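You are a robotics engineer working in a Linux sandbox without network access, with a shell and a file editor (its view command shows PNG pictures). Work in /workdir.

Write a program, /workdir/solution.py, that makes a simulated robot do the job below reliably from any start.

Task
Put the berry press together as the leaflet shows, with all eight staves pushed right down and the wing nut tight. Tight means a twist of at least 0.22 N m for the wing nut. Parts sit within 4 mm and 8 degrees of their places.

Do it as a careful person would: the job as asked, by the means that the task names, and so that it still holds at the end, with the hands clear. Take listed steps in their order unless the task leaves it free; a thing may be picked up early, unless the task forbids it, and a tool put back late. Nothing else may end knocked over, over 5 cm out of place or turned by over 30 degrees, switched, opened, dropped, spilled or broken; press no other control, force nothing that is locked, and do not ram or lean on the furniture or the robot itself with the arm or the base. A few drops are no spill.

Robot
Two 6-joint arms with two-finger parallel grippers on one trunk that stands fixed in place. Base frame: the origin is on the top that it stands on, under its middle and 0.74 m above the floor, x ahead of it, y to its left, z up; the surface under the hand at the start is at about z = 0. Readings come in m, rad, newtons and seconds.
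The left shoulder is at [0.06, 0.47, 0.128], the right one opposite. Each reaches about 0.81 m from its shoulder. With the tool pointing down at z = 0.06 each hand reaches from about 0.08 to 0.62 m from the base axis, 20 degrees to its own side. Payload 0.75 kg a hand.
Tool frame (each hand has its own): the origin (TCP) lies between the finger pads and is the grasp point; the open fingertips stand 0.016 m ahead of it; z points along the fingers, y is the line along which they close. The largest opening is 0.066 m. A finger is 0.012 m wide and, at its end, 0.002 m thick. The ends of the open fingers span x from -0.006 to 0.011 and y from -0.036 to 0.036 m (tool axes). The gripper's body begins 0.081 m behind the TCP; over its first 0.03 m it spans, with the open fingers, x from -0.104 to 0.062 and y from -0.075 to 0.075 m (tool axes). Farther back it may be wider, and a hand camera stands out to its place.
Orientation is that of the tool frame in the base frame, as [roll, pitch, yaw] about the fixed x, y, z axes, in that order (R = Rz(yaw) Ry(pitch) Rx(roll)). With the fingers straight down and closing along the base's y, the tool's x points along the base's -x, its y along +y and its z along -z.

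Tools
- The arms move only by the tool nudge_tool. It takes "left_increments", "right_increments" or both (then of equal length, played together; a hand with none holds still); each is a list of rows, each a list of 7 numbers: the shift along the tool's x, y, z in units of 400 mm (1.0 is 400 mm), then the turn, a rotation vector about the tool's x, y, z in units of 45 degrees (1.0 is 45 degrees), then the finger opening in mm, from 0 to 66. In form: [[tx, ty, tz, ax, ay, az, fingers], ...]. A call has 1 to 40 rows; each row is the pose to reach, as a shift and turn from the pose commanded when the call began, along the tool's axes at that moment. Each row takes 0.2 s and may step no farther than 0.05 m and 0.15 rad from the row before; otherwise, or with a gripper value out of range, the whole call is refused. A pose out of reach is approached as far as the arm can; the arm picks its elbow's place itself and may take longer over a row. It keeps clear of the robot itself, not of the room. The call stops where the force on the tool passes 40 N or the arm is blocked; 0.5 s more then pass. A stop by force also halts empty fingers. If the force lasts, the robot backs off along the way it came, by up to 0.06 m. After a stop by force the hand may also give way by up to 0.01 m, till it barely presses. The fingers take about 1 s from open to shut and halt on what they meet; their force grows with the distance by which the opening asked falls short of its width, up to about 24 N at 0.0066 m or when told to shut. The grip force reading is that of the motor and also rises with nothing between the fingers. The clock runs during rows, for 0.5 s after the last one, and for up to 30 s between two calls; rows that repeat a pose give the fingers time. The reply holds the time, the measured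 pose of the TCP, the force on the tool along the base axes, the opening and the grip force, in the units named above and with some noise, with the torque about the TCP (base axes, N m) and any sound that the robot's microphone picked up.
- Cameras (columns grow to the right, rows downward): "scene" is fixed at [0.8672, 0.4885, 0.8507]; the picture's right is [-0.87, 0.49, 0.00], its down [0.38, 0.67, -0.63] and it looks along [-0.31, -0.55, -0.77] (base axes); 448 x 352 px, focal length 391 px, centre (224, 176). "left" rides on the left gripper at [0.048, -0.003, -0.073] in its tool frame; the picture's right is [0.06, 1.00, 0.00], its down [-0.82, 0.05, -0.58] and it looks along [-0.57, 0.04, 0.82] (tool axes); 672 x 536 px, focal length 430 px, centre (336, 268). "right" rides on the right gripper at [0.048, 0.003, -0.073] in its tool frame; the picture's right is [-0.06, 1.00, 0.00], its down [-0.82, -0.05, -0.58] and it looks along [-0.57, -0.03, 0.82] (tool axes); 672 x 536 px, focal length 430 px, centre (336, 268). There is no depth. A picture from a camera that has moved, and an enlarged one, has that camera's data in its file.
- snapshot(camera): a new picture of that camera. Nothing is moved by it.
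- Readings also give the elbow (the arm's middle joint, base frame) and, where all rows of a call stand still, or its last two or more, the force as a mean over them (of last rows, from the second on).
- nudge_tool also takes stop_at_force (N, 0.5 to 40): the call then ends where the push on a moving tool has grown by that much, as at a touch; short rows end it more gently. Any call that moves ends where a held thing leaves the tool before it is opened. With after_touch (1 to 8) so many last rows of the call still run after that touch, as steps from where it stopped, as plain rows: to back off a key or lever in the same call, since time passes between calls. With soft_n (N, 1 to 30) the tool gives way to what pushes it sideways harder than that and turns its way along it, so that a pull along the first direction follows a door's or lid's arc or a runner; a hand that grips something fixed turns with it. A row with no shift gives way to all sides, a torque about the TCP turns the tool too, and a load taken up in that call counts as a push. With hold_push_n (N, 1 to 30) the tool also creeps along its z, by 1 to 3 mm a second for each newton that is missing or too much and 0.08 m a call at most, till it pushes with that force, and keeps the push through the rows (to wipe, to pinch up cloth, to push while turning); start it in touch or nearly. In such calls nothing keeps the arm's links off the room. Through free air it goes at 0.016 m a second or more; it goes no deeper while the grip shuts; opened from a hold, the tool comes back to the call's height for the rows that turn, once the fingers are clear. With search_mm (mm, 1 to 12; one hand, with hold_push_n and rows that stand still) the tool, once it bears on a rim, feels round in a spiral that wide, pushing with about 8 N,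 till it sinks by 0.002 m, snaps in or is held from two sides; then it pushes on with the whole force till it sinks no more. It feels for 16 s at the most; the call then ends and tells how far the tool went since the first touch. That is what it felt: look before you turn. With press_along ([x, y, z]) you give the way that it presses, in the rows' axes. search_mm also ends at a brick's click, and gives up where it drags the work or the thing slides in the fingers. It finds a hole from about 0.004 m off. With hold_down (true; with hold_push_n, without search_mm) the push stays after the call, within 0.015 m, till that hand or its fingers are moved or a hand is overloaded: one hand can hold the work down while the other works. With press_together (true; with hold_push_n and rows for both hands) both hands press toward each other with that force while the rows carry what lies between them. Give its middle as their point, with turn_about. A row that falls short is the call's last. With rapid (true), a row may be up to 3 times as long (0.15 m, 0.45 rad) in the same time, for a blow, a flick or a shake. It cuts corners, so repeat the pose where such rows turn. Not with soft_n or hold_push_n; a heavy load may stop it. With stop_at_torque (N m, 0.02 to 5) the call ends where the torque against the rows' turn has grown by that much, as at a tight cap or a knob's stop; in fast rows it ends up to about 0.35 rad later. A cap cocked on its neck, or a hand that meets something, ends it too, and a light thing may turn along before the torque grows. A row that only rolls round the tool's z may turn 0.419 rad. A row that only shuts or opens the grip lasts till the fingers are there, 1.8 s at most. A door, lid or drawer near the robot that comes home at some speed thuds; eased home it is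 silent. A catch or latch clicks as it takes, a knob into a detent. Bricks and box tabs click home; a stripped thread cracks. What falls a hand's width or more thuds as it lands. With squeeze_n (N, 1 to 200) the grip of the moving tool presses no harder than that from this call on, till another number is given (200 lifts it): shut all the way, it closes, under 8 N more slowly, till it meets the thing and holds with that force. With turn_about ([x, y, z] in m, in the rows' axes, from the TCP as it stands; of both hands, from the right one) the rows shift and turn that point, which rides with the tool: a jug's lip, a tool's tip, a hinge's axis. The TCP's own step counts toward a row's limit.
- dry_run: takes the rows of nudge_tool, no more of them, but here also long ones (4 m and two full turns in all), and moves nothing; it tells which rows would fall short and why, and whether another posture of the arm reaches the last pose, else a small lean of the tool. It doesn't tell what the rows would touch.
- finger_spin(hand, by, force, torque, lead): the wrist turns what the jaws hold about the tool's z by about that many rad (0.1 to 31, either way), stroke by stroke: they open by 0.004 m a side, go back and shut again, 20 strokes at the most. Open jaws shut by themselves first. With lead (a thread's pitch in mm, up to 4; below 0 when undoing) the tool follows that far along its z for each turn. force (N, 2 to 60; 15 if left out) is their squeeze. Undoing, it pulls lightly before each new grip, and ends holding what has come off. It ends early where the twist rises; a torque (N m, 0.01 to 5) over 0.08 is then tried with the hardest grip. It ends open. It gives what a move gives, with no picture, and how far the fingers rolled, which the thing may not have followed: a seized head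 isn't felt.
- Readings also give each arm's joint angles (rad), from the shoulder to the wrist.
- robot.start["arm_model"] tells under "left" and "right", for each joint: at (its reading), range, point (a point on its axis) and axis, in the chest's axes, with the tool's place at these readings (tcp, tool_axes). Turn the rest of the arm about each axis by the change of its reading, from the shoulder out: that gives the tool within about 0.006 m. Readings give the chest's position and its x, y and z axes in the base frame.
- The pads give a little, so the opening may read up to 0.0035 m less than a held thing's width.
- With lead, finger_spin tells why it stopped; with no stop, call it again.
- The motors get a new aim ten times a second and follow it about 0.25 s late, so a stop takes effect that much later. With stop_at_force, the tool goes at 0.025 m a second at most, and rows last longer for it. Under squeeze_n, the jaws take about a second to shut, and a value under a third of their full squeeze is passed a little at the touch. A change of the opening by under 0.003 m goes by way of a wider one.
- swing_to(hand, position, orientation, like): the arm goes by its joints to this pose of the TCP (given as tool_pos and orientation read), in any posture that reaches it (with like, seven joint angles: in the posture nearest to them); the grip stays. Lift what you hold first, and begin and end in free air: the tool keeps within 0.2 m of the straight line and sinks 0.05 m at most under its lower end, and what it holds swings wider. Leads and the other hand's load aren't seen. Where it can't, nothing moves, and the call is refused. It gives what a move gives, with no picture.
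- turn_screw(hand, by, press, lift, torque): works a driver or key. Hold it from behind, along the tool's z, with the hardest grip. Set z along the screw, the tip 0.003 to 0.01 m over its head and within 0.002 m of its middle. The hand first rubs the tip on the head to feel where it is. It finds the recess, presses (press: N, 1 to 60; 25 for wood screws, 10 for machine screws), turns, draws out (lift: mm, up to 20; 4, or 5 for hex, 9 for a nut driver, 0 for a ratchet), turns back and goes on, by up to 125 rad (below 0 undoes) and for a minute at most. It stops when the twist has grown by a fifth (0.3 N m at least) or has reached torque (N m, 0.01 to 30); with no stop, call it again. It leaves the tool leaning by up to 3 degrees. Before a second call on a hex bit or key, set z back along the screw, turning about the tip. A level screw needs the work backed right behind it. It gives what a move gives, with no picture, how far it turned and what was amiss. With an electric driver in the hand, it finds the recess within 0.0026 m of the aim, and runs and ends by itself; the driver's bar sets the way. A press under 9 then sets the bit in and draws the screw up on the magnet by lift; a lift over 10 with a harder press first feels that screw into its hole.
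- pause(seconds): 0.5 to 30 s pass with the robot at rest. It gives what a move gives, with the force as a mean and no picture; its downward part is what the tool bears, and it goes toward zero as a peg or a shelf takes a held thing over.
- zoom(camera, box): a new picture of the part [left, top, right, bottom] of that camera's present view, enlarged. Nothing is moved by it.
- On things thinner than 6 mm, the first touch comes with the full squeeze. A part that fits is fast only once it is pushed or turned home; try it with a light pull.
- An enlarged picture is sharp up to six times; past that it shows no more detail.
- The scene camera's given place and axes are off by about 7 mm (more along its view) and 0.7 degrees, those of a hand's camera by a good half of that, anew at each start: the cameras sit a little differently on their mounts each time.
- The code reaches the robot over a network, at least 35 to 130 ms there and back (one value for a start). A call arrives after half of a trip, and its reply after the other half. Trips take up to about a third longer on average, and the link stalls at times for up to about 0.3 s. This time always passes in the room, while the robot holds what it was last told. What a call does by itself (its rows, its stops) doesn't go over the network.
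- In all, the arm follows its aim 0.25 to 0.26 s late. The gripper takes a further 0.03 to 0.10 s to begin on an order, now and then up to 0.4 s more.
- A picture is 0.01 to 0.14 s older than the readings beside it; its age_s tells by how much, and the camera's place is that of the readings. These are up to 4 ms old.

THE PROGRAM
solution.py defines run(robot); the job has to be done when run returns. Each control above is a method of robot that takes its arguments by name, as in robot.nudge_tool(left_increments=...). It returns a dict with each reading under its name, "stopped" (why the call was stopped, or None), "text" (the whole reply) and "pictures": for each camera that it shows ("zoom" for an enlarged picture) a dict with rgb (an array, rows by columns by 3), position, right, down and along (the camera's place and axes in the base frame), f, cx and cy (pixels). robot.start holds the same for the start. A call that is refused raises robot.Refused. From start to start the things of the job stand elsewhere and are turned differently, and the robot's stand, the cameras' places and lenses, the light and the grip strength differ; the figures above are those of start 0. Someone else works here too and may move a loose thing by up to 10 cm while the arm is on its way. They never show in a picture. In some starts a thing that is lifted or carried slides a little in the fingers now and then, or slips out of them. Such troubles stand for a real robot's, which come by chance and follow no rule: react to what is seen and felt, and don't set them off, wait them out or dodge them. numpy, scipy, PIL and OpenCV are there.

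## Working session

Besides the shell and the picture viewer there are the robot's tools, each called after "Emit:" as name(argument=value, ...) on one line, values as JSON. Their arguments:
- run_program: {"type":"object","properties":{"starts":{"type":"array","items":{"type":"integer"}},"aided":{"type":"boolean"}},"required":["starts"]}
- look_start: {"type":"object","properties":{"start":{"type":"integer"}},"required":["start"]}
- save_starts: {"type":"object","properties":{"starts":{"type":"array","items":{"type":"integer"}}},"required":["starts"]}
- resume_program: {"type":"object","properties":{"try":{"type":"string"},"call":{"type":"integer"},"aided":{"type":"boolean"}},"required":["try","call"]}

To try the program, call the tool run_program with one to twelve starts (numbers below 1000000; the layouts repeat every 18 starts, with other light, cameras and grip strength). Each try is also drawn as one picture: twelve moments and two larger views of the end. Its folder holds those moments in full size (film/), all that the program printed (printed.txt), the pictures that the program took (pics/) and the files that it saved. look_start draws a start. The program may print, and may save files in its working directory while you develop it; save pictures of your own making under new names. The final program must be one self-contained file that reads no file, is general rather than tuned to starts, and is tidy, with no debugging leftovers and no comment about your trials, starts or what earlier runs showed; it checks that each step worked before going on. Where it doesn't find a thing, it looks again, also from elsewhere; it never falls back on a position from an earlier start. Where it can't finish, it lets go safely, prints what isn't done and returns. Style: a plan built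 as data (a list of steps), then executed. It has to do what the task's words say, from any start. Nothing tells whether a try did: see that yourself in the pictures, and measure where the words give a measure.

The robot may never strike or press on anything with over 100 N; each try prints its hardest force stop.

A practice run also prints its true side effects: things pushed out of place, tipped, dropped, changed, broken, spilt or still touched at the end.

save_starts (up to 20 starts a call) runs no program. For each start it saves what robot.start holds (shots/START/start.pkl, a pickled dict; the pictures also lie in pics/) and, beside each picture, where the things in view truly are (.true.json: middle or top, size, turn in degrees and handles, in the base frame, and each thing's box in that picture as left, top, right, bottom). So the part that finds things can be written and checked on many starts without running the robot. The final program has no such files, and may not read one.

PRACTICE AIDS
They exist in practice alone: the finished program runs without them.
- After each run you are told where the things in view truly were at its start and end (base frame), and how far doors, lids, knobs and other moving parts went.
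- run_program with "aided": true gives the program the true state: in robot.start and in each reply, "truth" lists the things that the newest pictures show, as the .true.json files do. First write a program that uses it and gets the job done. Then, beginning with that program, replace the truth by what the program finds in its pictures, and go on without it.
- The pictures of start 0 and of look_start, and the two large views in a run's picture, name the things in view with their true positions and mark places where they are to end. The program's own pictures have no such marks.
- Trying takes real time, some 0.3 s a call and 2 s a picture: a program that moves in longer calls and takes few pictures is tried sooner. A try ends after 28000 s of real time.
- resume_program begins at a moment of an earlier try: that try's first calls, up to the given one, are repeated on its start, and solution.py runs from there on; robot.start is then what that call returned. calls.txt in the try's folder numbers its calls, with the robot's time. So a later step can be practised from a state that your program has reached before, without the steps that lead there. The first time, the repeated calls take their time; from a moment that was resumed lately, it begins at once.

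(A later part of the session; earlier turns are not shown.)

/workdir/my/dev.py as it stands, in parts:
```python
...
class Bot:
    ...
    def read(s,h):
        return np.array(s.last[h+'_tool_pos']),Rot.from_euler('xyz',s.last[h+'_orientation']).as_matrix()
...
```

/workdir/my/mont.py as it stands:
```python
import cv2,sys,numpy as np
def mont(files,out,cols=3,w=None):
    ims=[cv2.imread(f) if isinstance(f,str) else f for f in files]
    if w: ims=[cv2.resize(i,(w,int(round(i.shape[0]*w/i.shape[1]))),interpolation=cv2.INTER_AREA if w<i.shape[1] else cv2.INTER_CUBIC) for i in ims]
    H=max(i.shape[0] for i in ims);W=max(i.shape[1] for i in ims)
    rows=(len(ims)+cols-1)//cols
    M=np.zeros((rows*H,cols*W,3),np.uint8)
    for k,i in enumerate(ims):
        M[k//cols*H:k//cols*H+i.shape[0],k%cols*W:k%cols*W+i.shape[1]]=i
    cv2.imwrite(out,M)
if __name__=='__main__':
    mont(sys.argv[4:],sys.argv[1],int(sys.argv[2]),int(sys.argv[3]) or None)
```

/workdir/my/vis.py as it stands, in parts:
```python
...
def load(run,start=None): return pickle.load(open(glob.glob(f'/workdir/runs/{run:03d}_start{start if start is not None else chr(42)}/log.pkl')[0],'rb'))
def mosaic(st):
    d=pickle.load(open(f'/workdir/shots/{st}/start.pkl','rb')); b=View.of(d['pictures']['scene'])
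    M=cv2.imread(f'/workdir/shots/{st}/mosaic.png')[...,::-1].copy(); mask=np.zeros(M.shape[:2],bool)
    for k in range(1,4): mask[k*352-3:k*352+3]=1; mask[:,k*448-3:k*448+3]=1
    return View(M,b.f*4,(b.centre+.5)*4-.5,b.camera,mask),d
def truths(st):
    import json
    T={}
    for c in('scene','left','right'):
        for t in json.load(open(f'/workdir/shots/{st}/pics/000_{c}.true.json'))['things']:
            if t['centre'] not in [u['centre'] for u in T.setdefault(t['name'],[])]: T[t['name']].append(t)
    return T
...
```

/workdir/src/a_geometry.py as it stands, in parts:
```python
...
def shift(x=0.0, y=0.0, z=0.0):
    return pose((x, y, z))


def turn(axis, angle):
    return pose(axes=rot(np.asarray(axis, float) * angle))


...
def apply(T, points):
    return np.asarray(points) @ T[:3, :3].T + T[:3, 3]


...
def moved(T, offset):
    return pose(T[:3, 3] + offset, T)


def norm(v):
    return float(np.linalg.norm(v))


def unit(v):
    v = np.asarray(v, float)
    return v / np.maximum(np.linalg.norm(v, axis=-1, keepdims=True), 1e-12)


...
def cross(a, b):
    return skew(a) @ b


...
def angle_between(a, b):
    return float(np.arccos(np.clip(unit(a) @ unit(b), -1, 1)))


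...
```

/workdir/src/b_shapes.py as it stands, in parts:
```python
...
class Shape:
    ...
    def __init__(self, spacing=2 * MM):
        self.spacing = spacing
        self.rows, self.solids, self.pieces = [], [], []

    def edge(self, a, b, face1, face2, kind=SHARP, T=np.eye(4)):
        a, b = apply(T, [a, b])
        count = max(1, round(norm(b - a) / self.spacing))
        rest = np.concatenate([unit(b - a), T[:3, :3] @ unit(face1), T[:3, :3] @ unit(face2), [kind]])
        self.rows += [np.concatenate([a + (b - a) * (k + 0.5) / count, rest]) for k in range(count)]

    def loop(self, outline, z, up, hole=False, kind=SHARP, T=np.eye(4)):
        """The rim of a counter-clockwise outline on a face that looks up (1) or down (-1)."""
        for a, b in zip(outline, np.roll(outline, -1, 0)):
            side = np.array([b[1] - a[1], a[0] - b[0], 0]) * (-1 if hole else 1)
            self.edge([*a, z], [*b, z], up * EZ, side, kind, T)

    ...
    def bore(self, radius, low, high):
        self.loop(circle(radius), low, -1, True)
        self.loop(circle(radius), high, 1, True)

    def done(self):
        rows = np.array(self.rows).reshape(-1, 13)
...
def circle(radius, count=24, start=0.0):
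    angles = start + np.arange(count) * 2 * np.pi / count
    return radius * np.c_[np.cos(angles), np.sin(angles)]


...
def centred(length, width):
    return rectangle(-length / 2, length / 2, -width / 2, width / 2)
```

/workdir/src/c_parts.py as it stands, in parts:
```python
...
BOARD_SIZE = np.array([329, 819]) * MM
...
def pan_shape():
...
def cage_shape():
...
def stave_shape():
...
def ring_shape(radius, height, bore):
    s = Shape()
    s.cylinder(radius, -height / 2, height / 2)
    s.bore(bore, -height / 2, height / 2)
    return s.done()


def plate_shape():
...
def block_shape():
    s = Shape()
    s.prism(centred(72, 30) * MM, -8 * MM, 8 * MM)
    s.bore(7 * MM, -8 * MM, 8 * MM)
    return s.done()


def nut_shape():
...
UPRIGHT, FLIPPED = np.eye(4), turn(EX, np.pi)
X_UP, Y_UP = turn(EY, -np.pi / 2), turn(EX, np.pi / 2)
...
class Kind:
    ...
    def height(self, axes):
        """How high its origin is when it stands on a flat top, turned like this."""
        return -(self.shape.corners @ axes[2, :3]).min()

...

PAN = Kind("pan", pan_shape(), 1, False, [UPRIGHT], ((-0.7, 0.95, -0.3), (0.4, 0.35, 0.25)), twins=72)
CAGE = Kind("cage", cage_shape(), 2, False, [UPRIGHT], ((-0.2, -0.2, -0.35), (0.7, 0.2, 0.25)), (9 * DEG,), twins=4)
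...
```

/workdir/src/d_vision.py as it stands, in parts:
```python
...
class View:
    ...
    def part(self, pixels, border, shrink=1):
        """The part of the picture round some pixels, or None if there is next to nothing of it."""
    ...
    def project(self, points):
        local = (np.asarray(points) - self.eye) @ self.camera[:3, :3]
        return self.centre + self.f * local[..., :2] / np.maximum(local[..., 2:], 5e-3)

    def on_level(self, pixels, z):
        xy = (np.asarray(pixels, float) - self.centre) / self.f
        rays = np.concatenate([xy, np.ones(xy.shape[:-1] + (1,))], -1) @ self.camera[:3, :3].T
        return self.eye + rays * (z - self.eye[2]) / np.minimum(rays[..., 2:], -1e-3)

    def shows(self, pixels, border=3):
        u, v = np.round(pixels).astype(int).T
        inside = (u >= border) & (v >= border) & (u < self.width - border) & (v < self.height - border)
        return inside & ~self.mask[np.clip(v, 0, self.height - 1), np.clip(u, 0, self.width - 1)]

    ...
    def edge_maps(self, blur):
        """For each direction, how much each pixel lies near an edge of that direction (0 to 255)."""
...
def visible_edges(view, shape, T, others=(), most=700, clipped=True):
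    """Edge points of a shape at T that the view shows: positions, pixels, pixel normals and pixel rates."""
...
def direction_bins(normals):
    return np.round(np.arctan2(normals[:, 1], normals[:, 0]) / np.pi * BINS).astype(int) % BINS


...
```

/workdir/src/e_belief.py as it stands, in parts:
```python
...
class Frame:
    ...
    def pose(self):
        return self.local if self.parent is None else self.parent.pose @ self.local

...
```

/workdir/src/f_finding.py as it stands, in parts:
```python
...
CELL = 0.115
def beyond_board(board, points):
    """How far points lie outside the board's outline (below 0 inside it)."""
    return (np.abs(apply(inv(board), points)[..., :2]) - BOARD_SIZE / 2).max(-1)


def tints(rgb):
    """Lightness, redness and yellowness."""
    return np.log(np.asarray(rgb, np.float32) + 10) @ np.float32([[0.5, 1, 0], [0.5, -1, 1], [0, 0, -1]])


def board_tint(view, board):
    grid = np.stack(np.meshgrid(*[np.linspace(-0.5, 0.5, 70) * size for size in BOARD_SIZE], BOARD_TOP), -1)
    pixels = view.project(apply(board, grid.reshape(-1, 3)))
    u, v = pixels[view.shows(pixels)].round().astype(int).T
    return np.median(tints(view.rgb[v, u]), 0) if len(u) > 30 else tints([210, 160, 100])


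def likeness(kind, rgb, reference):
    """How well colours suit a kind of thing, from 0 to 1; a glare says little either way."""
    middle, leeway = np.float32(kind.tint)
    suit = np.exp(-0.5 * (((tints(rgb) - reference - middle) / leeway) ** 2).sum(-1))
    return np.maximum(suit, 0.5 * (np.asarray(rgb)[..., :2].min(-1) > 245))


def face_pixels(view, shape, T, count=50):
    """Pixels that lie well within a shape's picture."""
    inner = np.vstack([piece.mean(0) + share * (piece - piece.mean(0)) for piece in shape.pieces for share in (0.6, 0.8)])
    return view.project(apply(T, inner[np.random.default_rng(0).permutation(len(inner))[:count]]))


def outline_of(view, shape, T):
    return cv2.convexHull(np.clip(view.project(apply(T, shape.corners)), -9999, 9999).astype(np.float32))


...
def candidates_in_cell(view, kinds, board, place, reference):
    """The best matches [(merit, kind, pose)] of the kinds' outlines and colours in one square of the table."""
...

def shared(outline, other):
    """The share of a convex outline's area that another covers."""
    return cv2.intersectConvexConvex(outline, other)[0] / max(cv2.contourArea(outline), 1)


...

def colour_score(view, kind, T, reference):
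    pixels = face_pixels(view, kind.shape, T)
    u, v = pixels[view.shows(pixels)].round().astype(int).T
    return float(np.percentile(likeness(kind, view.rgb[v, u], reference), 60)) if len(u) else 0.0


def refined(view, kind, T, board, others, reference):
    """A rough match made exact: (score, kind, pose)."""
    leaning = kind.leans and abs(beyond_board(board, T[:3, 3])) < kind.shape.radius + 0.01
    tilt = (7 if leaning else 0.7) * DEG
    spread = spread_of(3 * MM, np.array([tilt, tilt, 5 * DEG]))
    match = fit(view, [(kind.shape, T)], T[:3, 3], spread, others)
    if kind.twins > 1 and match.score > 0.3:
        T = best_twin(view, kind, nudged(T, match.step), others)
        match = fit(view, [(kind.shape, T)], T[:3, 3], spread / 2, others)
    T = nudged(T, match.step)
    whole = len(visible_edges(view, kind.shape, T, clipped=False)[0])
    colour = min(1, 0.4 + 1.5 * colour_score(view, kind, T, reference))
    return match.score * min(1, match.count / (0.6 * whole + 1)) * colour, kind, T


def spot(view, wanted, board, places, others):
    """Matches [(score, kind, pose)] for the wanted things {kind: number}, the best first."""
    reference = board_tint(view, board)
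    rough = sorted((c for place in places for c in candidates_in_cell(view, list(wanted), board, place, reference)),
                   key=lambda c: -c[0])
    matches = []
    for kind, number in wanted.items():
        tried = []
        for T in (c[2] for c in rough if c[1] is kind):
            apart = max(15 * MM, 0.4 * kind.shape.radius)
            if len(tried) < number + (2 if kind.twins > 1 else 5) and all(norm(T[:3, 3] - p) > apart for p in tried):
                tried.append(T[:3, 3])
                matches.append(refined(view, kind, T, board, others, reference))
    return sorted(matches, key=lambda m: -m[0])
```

View /workdir/my/a.png

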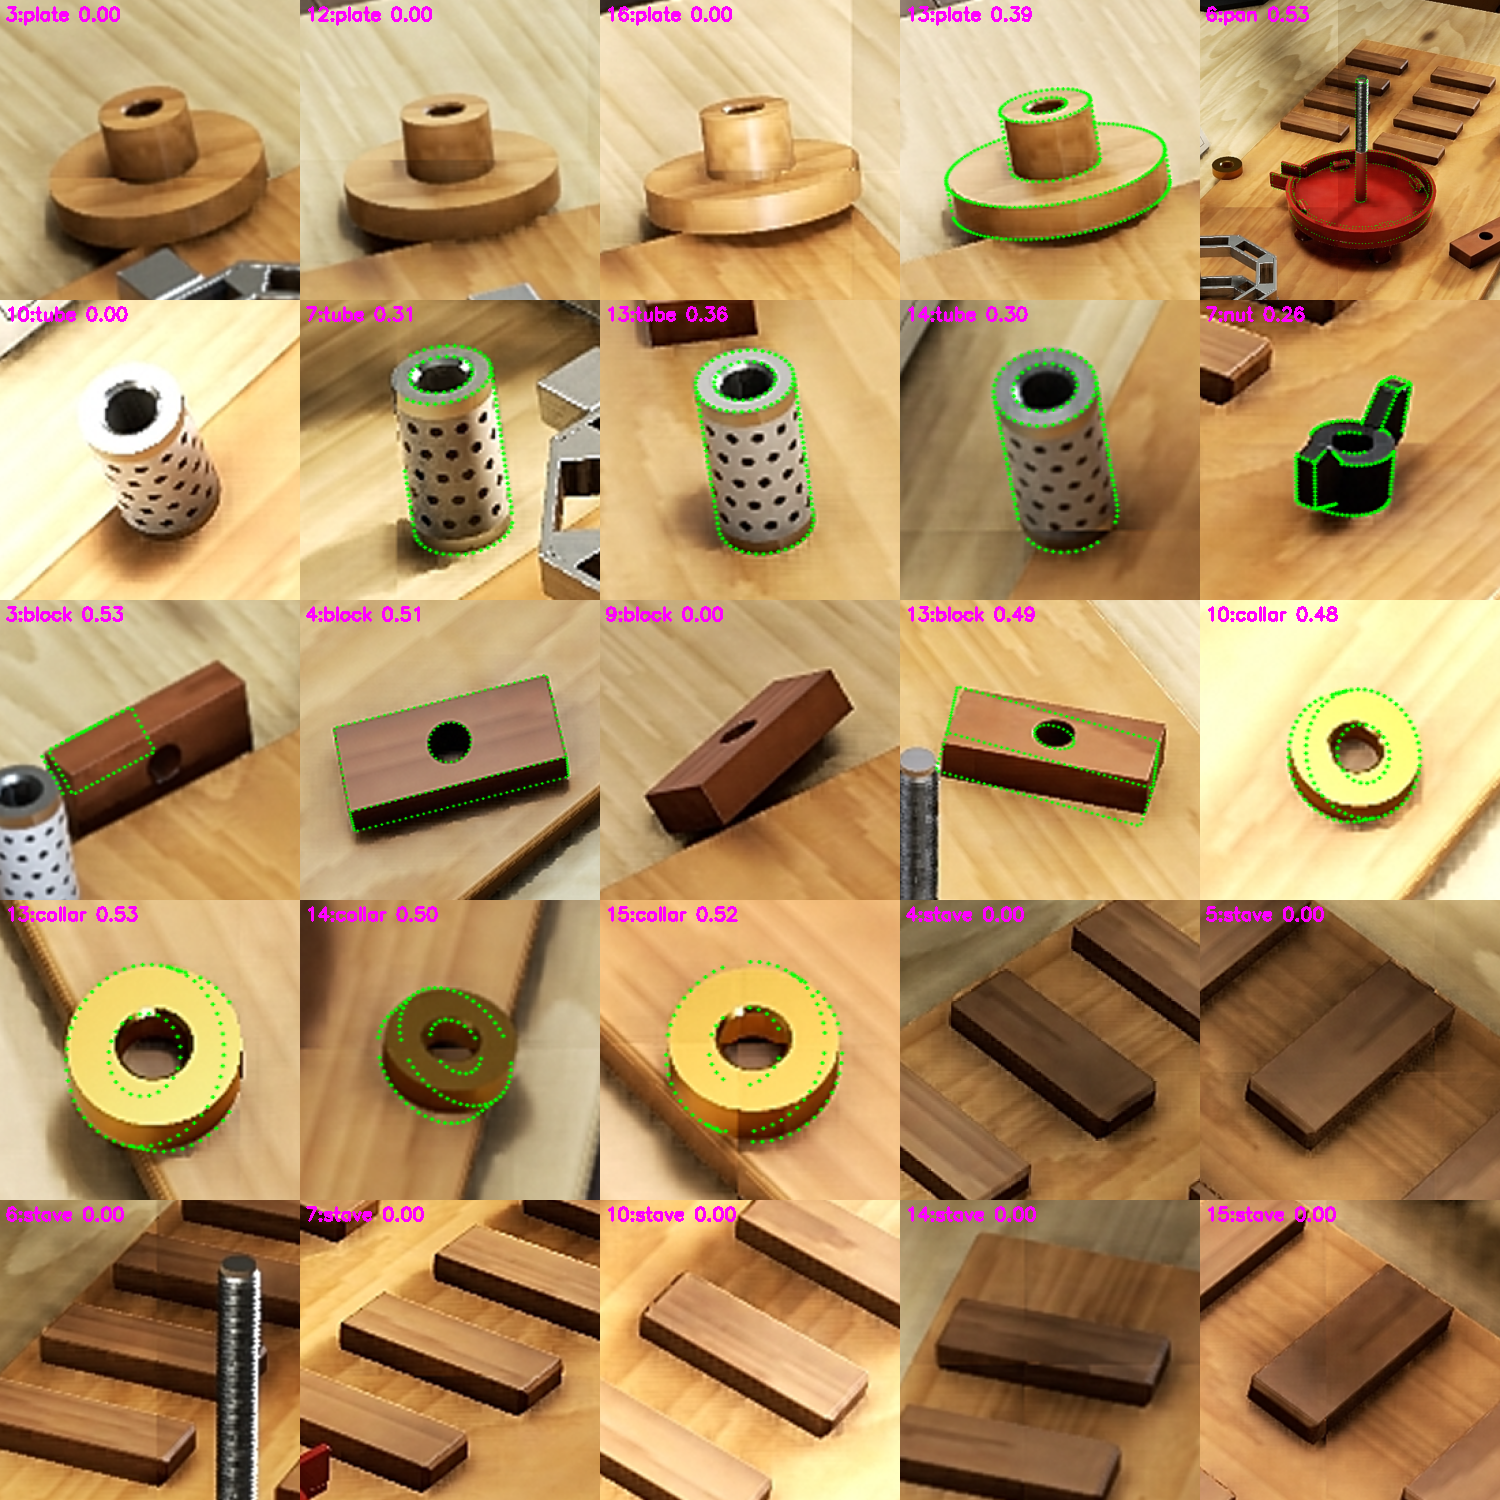

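```bash
cd /workdir/my; export OMP_NUM_THREADS=1 OPENBLAS_NUM_THREADS=1; cat > t18.py <<'EOF'
from vis import *
cams=pickle.load(open('cams.pkl','rb'))
NAME={PAN:'press pan',CAGE:'stave cage',STAVE:'oak stave',TUBE:'drain tube',PLATE:'pressing plate',BLOCK:'pressing block',COLLAR:'thrust collar',NUT:'wing nut'}
for a in sys.argv[1:]:
    st,key=a.split(':'); st=int(st); kind=[k for k in NAME if key in k.name][0]
    v,d=mosaic(st); v.camera,F=cams[st]; T=truths(st); board=F@shift(.0557,-.2465)
    P=[apply(board,[x,y,0]) for x in (np.arange(4)-1.75)*CELL for y in (np.arange(9)-4.3)*CELL]
    P=[p+EZ*(BOARD_TOP if beyond_board(board,p)<-.03 else .007) for p in P]
    ref=board_tint(v,board)
    rough=sorted((c for p in P for c in candidates_in_cell(v,[kind],board,p,ref)),key=lambda c:-c[0])
    print(a,len(rough),[round(c[0],2) for c in rough[:14]])
    for t in T[NAME[kind]]:
        r=[(k,round(c[0],2),round(angle_between(c[2][:3,2],EZ)/DEG),int(norm(v.project(c[2][:3,3])-v.project(t['centre'])))) for k,c in enumerate(rough) if norm(v.project(c[2][:3,3])-v.project(t['centre']))<20]
        print('  ',apply(inv(board),t['centre']).round(3),t['size'] if 'size' in t else '',r[:4])
EOF
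python3 t18.py 3:plate 12:plate 16:plate 10:tube 9:block 3:block 4:stave 7:stave 15:stave
```

```text
3:plate 281 [0.32, 0.27, 0.26, 0.25, 0.25, 0.25, 0.25, 0.25, 0.24, 0.24, 0.23, 0.23, 0.22, 0.22]
   [-0.109 -0.439  0.025] [0.078, 0.078, 0.034] [(0, 0.32, 14, 0), (8, 0.24, 0, 1), (247, 0.11, 0, 17)]
12:plate 196 [0.23, 0.22, 0.21, 0.21, 0.21, 0.21, 0.2, 0.2, 0.19, 0.19, 0.19, 0.19, 0.19, 0.19]
   [-0.123 -0.444  0.025] [0.078, 0.078, 0.034] [(3, 0.21, 0, 9), (4, 0.21, 0, 1), (27, 0.18, 0, 8)]
16:plate 240 [0.29, 0.25, 0.25, 0.25, 0.24, 0.24, 0.23, 0.23, 0.23, 0.23, 0.22, 0.22, 0.22, 0.22]
   [-0.136 -0.429  0.027] [0.078, 0.078, 0.034] [(32, 0.18, 0, 3), (78, 0.16, 14, 2), (136, 0.13, 0, 8), (217, 0.11, 0, 5)]
10:tube 367 [0.48, 0.4, 0.35, 0.34, 0.32, 0.32, 0.32, 0.31, 0.31, 0.29, 0.28, 0.28, 0.27, 0.27]
   [-0.155 -0.319  0.039] [0.026, 0.026, 0.05] [(140, 0.15, 90, 17), (281, 0.11, 90, 8)]
9:block 451 [0.85, 0.44, 0.4, 0.36, 0.35, 0.34, 0.32, 0.32, 0.31, 0.3, 0.3, 0.29, 0.28, 0.28]
   [-0.097 -0.439  0.014] [0.072, 0.03, 0.016] [(99, 0.18, 29, 13), (161, 0.15, 90, 1), (166, 0.15, 0, 12)]
   [ 0.157 -0.043  0.022] [0.072, 0.03, 0.016] [(0, 0.85, 0, 1), (1, 0.44, 0, 6), (2, 0.4, 29, 5)]
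3:block 405 [0.54, 0.42, 0.42, 0.35, 0.3, 0.3, 0.3, 0.29, 0.29, 0.28, 0.28, 0.27, 0.26, 0.26]
   [ 0.092 -0.229  0.022] [0.072, 0.03, 0.016] [(0, 0.54, 0, 0), (1, 0.42, 0, 1), (10, 0.28, 29, 4)]
   [ 0.012 -0.431  0.015] [0.072, 0.03, 0.016] [(2, 0.42, 29, 6), (3, 0.35, 90, 0)]
4:stave 865 [0.76, 0.74, 0.7, 0.7, 0.63, 0.62, 0.59, 0.58, 0.57, 0.56, 0.55, 0.55, 0.54, 0.53]
   [0.004 0.154 0.02 ] [0.011, 0.028, 0.08] [(4, 0.63, 90, 2), (5, 0.62, 90, 0)]
   [0.004 0.216 0.02 ] [0.011, 0.028, 0.08] [(7, 0.58, 90, 0), (9, 0.56, 90, 1), (10, 0.55, 90, 4)]
   [0.004 0.278 0.02 ] [0.011, 0.028, 0.08] [(12, 0.54, 90, 2), (24, 0.4, 90, 1), (175, 0.23, 90, 10)]
   [0.004 0.34  0.02 ] [0.011, 0.028, 0.08] [(11, 0.55, 87, 3), (17, 0.47, 90, 1), (261, 0.2, 90, 8), (499, 0.15, 90, 17)]
   [-0.116  0.153  0.02 ] [0.011, 0.028, 0.08] [(2, 0.7, 90, 1), (6, 0.59, 90, 1), (20, 0.42, 90, 5)]
   [-0.116  0.215  0.02 ] [0.011, 0.028, 0.08] [(8, 0.57, 90, 1), (16, 0.48, 90, 1), (55, 0.33, 70, 16), (93, 0.27, 90, 10)]
   [-0.116  0.277  0.02 ] [0.011, 0.028, 0.08] [(252, 0.21, 90, 2), (267, 0.2, 90, 2), (286, 0.2, 90, 2)]
   [-0.116  0.339  0.02 ] [0.011, 0.028, 0.08] [(15, 0.49, 87, 0), (28, 0.39, 90, 1), (45, 0.35, 90, 1)]
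7:stave 674 [0.71, 0.61, 0.59, 0.52, 0.52, 0.51, 0.51, 0.5, 0.5, 0.45, 0.45, 0.44, 0.42, 0.42]
   [0.004 0.154 0.02 ] [0.011, 0.028, 0.08] [(4, 0.52, 90, 0), (7, 0.5, 90, 0), (19, 0.4, 90, 6)]
   [0.005 0.216 0.02 ] [0.011, 0.028, 0.08] [(9, 0.45, 90, 3), (18, 0.4, 90, 3), (329, 0.17, 90, 17)]
   [0.004 0.278 0.02 ] [0.011, 0.028, 0.08] [(0, 0.71, 90, 1), (1, 0.61, 90, 1), (2, 0.59, 90, 1)]
   [0.004 0.34  0.02 ] [0.011, 0.028, 0.08] [(5, 0.51, 90, 1), (8, 0.5, 90, 1), (87, 0.25, 90, 17)]
   [-0.116  0.153  0.02 ] [0.011, 0.028, 0.08] [(11, 0.44, 90, 1), (13, 0.42, 90, 1), (16, 0.41, 90, 0)]
   [-0.115  0.215  0.02 ] [0.011, 0.028, 0.08] [(10, 0.45, 90, 3), (14, 0.42, 90, 1), (17, 0.41, 90, 1), (167, 0.22, 90, 19)]
   [-0.116  0.277  0.02 ] [0.011, 0.028, 0.08] [(3, 0.52, 90, 1), (6, 0.51, 90, 0), (23, 0.38, 90, 0)]
   [-0.116  0.339  0.02 ] [0.011, 0.028, 0.08] [(45, 0.29, 90, 3), (49, 0.29, 90, 1), (257, 0.19, 90, 18)]
15:stave 839 [0.89, 0.85, 0.83, 0.83, 0.79, 0.75, 0.72, 0.7, 0.69, 0.69, 0.66, 0.65, 0.64, 0.64]
   [0.005 0.153 0.02 ] [0.011, 0.028, 0.08] [(3, 0.83, 90, 1), (10, 0.66, 90, 3)]
   [0.004 0.215 0.02 ] [0.011, 0.028, 0.08] [(8, 0.69, 90, 4), (20, 0.55, 90, 5), (36, 0.44, 90, 9)]
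   [0.004 0.277 0.02 ] [0.011, 0.028, 0.08] [(0, 0.89, 90, 3), (15, 0.6, 90, 4), (17, 0.58, 90, 3)]
   [0.004 0.339 0.02 ] [0.011, 0.028, 0.08] [(1, 0.85, 90, 1), (5, 0.75, 90, 3), (7, 0.7, 90, 4)]
   [-0.115  0.154  0.02 ] [0.011, 0.028, 0.08] [(2, 0.83, 90, 2), (9, 0.69, 90, 1), (28, 0.47, 90, 8)]
   [-0.116  0.216  0.02 ] [0.011, 0.028, 0.08] [(4, 0.79, 90, 1), (11, 0.65, 90, 4), (30, 0.45, 90, 9)]
   [-0.116  0.278  0.02 ] [0.011, 0.028, 0.08] [(60, 0.37, 90, 2), (68, 0.36, 90, 2), (267, 0.23, 110, 10), (274, 0.22, 90, 6)]
   [-0.115  0.34   0.02 ] [0.011, 0.028, 0.08] [(6, 0.72, 90, 2), (12, 0.64, 90, 3), (21, 0.53, 90, 4)]
```

```bash
cd /workdir; python3 - <<'EOF'
p='src/c_parts.py'; s=open(p).read()
i=s.index('PAN = Kind(')
s=s[:i]+'''PAN = Kind("pan", pan_shape(), 1, False, [UPRIGHT], ((-0.7, 0.95, -0.3), (0.6, 0.35, 0.25)), twins=72)
CAGE = Kind("cage", cage_shape(), 2, False, [UPRIGHT], ((-0.2, -0.2, -0.35), (0.8, 0.2, 0.25)), (9 * DEG,), twins=4)
STAVE = Kind("stave", stave_shape(), 2, True, [X_UP, Y_UP], ((-0.25, 0.02, -0.14), (0.7, 0.13, 0.16)), (20 * DEG,))
TUBE = Kind("drain tube", ring_shape(13 * MM, 50 * MM, 8.2 * MM), 0, True, [UPRIGHT, X_UP],
            ((-0.1, -0.19, -0.4), (0.7, 0.13, 0.14)), (18 * DEG,))
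PLATE = Kind("pressing plate", plate_shape(), 0, False, [UPRIGHT], ((-0.1, 0.04, 0.02), (0.6, 0.14, 0.18)), (14 * DEG,))
BLOCK = Kind("pressing block", block_shape(), 2, True, [UPRIGHT, Y_UP], ((-0.4, 0.22, -0.07), (0.7, 0.15, 0.17)),
             (15 * DEG, 29 * DEG))
COLLAR = Kind("thrust collar", ring_shape(17 * MM, 10 * MM, 7.8 * MM), 0, True, [UPRIGHT],
              ((-0.3, 0.0, 0.48), (0.8, 0.2, 0.25)), (30 * DEG, 50 * DEG))
NUT = Kind("wing nut", nut_shape(), 2, False, [UPRIGHT], ((-1.4, -0.21, -0.42), (0.7, 0.2, 0.2)))
'''
open(p,'w').write(s)
p='src/b_shapes.py'; s=open(p).read()
s=s.replace("self.rows, self.solids, self.pieces = [], [], []","self.rows, self.solids, self.pieces, self.mouths = [], [], [], ()")
s=s.replace('''        self.loop(circle(radius), high, 1, True)
''','''        self.loop(circle(radius), high, 1, True)
        self.mouths = low, high
''')
open(p,'w').write(s)
p='src/f_finding.py'; s=open(p).read()
i=s.index('def outline_of')
s=s[:i]+'''def mouth_pixel(view, shape, T):
    """Where a view looks into the shape's bore, or None."""
    facing = unit(view.eye - T[:3, 3]) @ T[:3, 2]
    if shape.mouths and abs(facing) > 0.25:
        return view.project(apply(T, [EZ * shape.mouths[int(facing > 0)]]))
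    return None


def dark_spots(view, scale):
    """How much each pixel lies in a dark patch of about a bore's size, from 0 to 1."""
    light = cv2.GaussianBlur(tints(view.rgb)[..., 0], (0, 0), 1.2 * MM * scale)
    wide, near = (np.ones((int(size * scale) | 1,) * 2, np.uint8) for size in (20 * MM, 8 * MM))
    return np.clip(cv2.dilate(cv2.morphologyEx(light, cv2.MORPH_BLACKHAT, wide), near) / 0.6, 0, 1)


def outline_of(view, shape, T):
    return cv2.convexHull(np.clip(view.project(apply(T, shape.corners)), -9999, 9999).astype(np.float32))


def lying_ways(kind, board, place):
    """Groups of ways in which a kind of thing may be turned at a place: flat, or leaning off the board's edge."""
    ways = [(np.eye(4), rest) for rest in kind.rests]
    local = apply(inv(board), place)
    for k in range(2):
        if abs(abs(local[k]) - BOARD_SIZE[k] / 2) < CELL / 2 + 0.02:
            ways += [(turn(cross(EZ, board[:3, k]) * np.sign(local[k]), lean), kind.rests[0]) for lean in kind.leans]
    for tilt, rest in ways:
        if rest is UPRIGHT:
            span = 2 * np.pi / (kind.fold * kind.twins) if kind.fold else 0.1
        else:
            span = np.pi if kind.flips else 2 * np.pi
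        yield [tilt @ turn(EZ, yaw) @ rest for yaw in np.arange(0, span - 0.01, 9 * DEG)]


def candidates_in_cell(view, kinds, board, place, reference):
    """The best matches [(merit, kind, pose)] of the kinds' outlines and colours in one square of the table."""
    square = place + np.c_[centred(CELL, CELL), np.zeros(4)]
    if ((square - view.eye) @ view.camera[:3, 2]).min() < 0.05 or not view.shows(view.project([*square, place])).any():
        return
    scale = view.f / ((place - view.eye) @ view.camera[:3, 2])
    shrink = max(1, round(1.3 * MM * scale))
    border = int(max(kind.shape.radius + norm(kind.shape.middle) for kind in kinds) * scale / shrink) + 25
    near = view.part(view.project(square), border * shrink, shrink)
    if near is None:
        return
    corners = np.clip(near.project(square), 0, [near.width - 1, near.height - 1]).astype(int)
    low, size = corners.min(0), np.ptp(corners, axis=0) + 1

    def windows(maps):
        padded = np.pad(maps, [(0, 0)] * (maps.ndim - 2) + [(border, border)] * 2)
        return np.lib.stride_tricks.sliding_window_view(padded, size[::-1], (-2, -1))

    def starts(pixels):
        return tuple((low + border + np.round(pixels - near.project(place)).astype(int).clip(-border, border)).T[::-1])

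    def merits(kind, T, suits):
        _, pixels, normals, _ = visible_edges(near, kind.shape, T, most=int(60 + 1500 * kind.shape.radius), clipped=False)
        (v, u), bins = starts(pixels), direction_bins(normals)
        main = np.abs(normals @ np.linalg.eigh(normals.T @ normals)[1][:, 1]) > 0.85
        a, b = (edges[bins[g], v[g], u[g]].sum(0, np.int16) / np.float32(128 * max(g.sum(), 8)) for g in (main, ~main))
        merit = (0.6 * np.minimum(a, b) + 0.2 * (a + b)) * (0.4 + suits[starts(face_pixels(near, kind.shape, T, 16))].mean(0))
        mouth = mouth_pixel(near, kind.shape, T)
        return merit * (0.75 if mouth is None else 0.3 + 0.7 * dark[starts(mouth)][0])

    edges = near.edge_maps(2).astype(np.int16)
    edges = windows(edges - edges.sum(0, np.int16) // (2 * BINS))
    dark = windows(dark_spots(near, scale / shrink))
    for kind in kinds:
        suits = likeness(kind, cv2.blur(near.rgb, (3, 3)), reference).astype(np.float32) * ~near.mask
        if cv2.blur(suits, (9, 9)).max() < 0.25:
            continue
        suits = windows(suits)
        for ways in lying_ways(kind, board, place):
            poses = [pose(place + EZ * kind.height(way), way) for way in ways]
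            every = np.array([merits(kind, T, suits) for T in poses])
            best = every.max(0)
            for v, u in np.argwhere((best == cv2.dilate(best, np.ones((15, 15), np.uint8))) & (best > 0.14)):
                T = moved(poses[every[:, v, u].argmax()], near.on_level(low + [u, v], place[2]) - place)
                yield float(best[v, u]), kind, T


'''+s[s.index('def shared'):s.index('def colour_score')]+'''def colour_score(view, kind, T, reference):
    """How well the colours in a thing's picture, and the darkness of its bore, suit it: from 0.3 to 1."""
    pixels = face_pixels(view, kind.shape, T)
    near = view.part(pixels, 40)
    u, v = pixels[view.shows(pixels)].round().astype(int).T
    if near is None or not len(u):
        return 0.3
    score = min(1, 0.45 + 1.5 * np.percentile(likeness(kind, view.rgb[v, u], reference), 60))
    mouth = mouth_pixel(near, kind.shape, T)
    if mouth is not None and near.shows(mouth)[0]:
        u, v = mouth[0].round().astype(int)
        score *= min(1, 0.65 + 0.7 * dark_spots(near, view.f / norm(T[:3, 3] - view.eye))[v, u])
    return float(score)


'''+s[s.index('def refined'):s.index('def spot')].replace('''    colour = min(1, 0.4 + 1.5 * colour_score(view, kind, T, reference))
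    return match.score * min(1, match.count / (0.6 * whole + 1)) * colour, kind, T''','''    return match.score * min(1, match.count / (0.6 * whole + 1)) * colour_score(view, kind, T, reference), kind, T''')+'''def spot(view, wanted, board, places, others):
    """Matches [(score, kind, pose)] for the wanted things {kind: number}, the best first."""
    reference = board_tint(view, board)
    rough = sorted((c for place in places for c in candidates_in_cell(view, list(wanted), board, place, reference)),
                   key=lambda c: -c[0])
    matches = []
    for kind, number in wanted.items():
        sites = []
        for T in (c[2] for c in rough if c[1] is kind):
            site = next((s for s in sites if norm(T[:3, 3] - s[0][:3, 3]) < max(20 * MM, 0.5 * kind.shape.radius)), None)
            if site is None and len(sites) < number + (2 if kind.twins > 1 else 4):
                sites.append([T])
            elif site and all(norm(np.abs(T[2, :3]) - np.abs(other[2, :3])) > 0.15 for other in site):
                site.append(T)
        for site in sites:
            best = refined(view, kind, site[0], board, others, reference)
            for T in site[1:4]:
                if best[0] < 0.7:
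                    best = max(best, refined(view, kind, T, board, others, reference), key=lambda m: m[0])
            matches.append(best)
    return sorted(matches, key=lambda m: -m[0])
'''
open(p,'w').write(s)
EOF
cd my; export OMP_NUM_THREADS=1 OPENBLAS_NUM_THREADS=1; python3 t13.py 0 1 2 3 4 5 6 7 8 > /tmp/o1 & python3 t13.py 9 10 11 12 13 14 15 16 17 > /tmp/o2; wait; cat /tmp/o1 /tmp/o2 | sed 's/leaf.*pan/pan/'
```

```text
0 10 31s pan 0.56|0.00 cage 0.72|0.24 stav 0.67|0.52 tube 0.70|0.41 plat 0.75|0.21 bloc 0.85|0.43 coll 0.80|0.41 nut 0.78|0.20
1 8 28s pan 0.56|0.00 cage 0.75|0.20 stav 0.70|0.42 tube 0.83|0.47 plat 0.71|0.26 bloc 0.84|0.46 coll 0.84|0.43 nut 0.74|0.35
2 9 30s pan 0.57|0.00 cage 0.73|0.27 stav 0.68|0.61 tube 0.76|0.49 plat 0.74|0.28 bloc 0.79|0.48 coll 0.76|0.52 nut 0.70|0.32
3 9 31s pan 0.56|0.00 cage 0.68|0.33 stav 0.69|0.55 tube 0.82|0.38 plat 0.82|0.30 bloc 0.64|0.44 coll 0.89|0.48 nut 0.78|0.33
4 8 28s pan 0.59|0.00 cage 0.83|0.19 stav!! 0.76|0.67 tube 0.82|0.42 plat 0.75|0.28 bloc 0.72|0.41 coll 0.89|0.55 nut 0.81|0.25
5 9 32s pan 0.64|0.00 cage 0.79|0.28 stav!! 0.63|0.55 tube 0.77|0.40 plat 0.82|0.27 bloc 0.86|0.37 coll 0.83|0.45 nut 0.80|0.31
6 8 29s pan 0.53|0.00 cage 0.70|0.28 stav!! 0.88|0.59 tube 0.61|0.48 plat 0.84|0.39 bloc 0.85|0.60 coll 0.93|0.43 nut 0.72|0.23
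7 10 31s pan 0.60|0.00 cage 0.76|0.26 stav!! 0.85|0.55 tube 0.47|0.38 plat 0.73|0.37 bloc 0.82|0.46 coll 0.89|0.28 nut 0.44|0.32
8 11 36s pan 0.65|0.00 cage 0.74|0.31 stav 0.67|0.65 tube 0.71|0.38 plat 0.85|0.34 bloc 0.82|0.46 coll 0.88|0.54 nut 0.75|0.34
9 10 31s pan 0.58|0.00 cage 0.74|0.28 stav 0.69|0.52 tube 0.86|0.47 plat 0.83|0.28 bloc 0.51|0.39 coll 0.88|0.52 nut 0.78|0.34
10 9 32s pan 0.58|0.00 cage 0.80|0.18 stav!! 0.57|0.61 tube!! 0.00|0.25 plat 0.69|0.27 bloc 0.73|0.37 coll 0.82|0.52 nut 0.78|0.29
11 9 28s pan 0.61|0.00 cage 0.69|0.26 stav 0.68|0.49 tube 0.64|0.52 plat 0.81|0.20 bloc 0.85|0.69 coll 0.92|0.42 nut 0.77|0.30
12 9 28s pan 0.61|0.00 cage 0.74|0.26 stav 0.72|0.61 tube 0.86|0.54 plat 0.77|0.20 bloc 0.88|0.45 coll 0.85|0.38 nut 0.77|0.36
13 8 29s pan 0.58|0.00 cage 0.69|0.24 stav 0.71|0.68 tube 0.65|0.51 plat 0.75|0.25 bloc 0.82|0.50 coll 0.90|0.62 nut 0.78|0.29
14 9 31s pan 0.53|0.00 cage 0.74|0.21 stav!! 0.75|0.66 tube 0.58|0.42 plat 0.70|0.29 bloc 0.75|0.38 coll 0.83|0.44 nut 0.74|0.30
15 9 31s pan 0.59|0.00 cage 0.69|0.24 stav!! 0.64|0.56 tube 0.75|0.34 plat 0.68|0.31 bloc 0.85|0.49 coll 0.81|0.59 nut 0.76|0.37
16 10 32s pan 0.55|0.00 cage 0.67|0.23 stav 0.74|0.51 tube 0.67|0.36 plat!! 0.00|0.25 bloc 0.82|0.39 coll 0.91|0.40 nut 0.80|0.30
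17 9 33s pan 0.55|0.00 cage 0.75|0.24 stav 0.66|0.57 tube 0.68|0.31 plat 0.68|0.27 bloc 0.70|0.43 coll 0.90|0.44 nut 0.79|0.39
```

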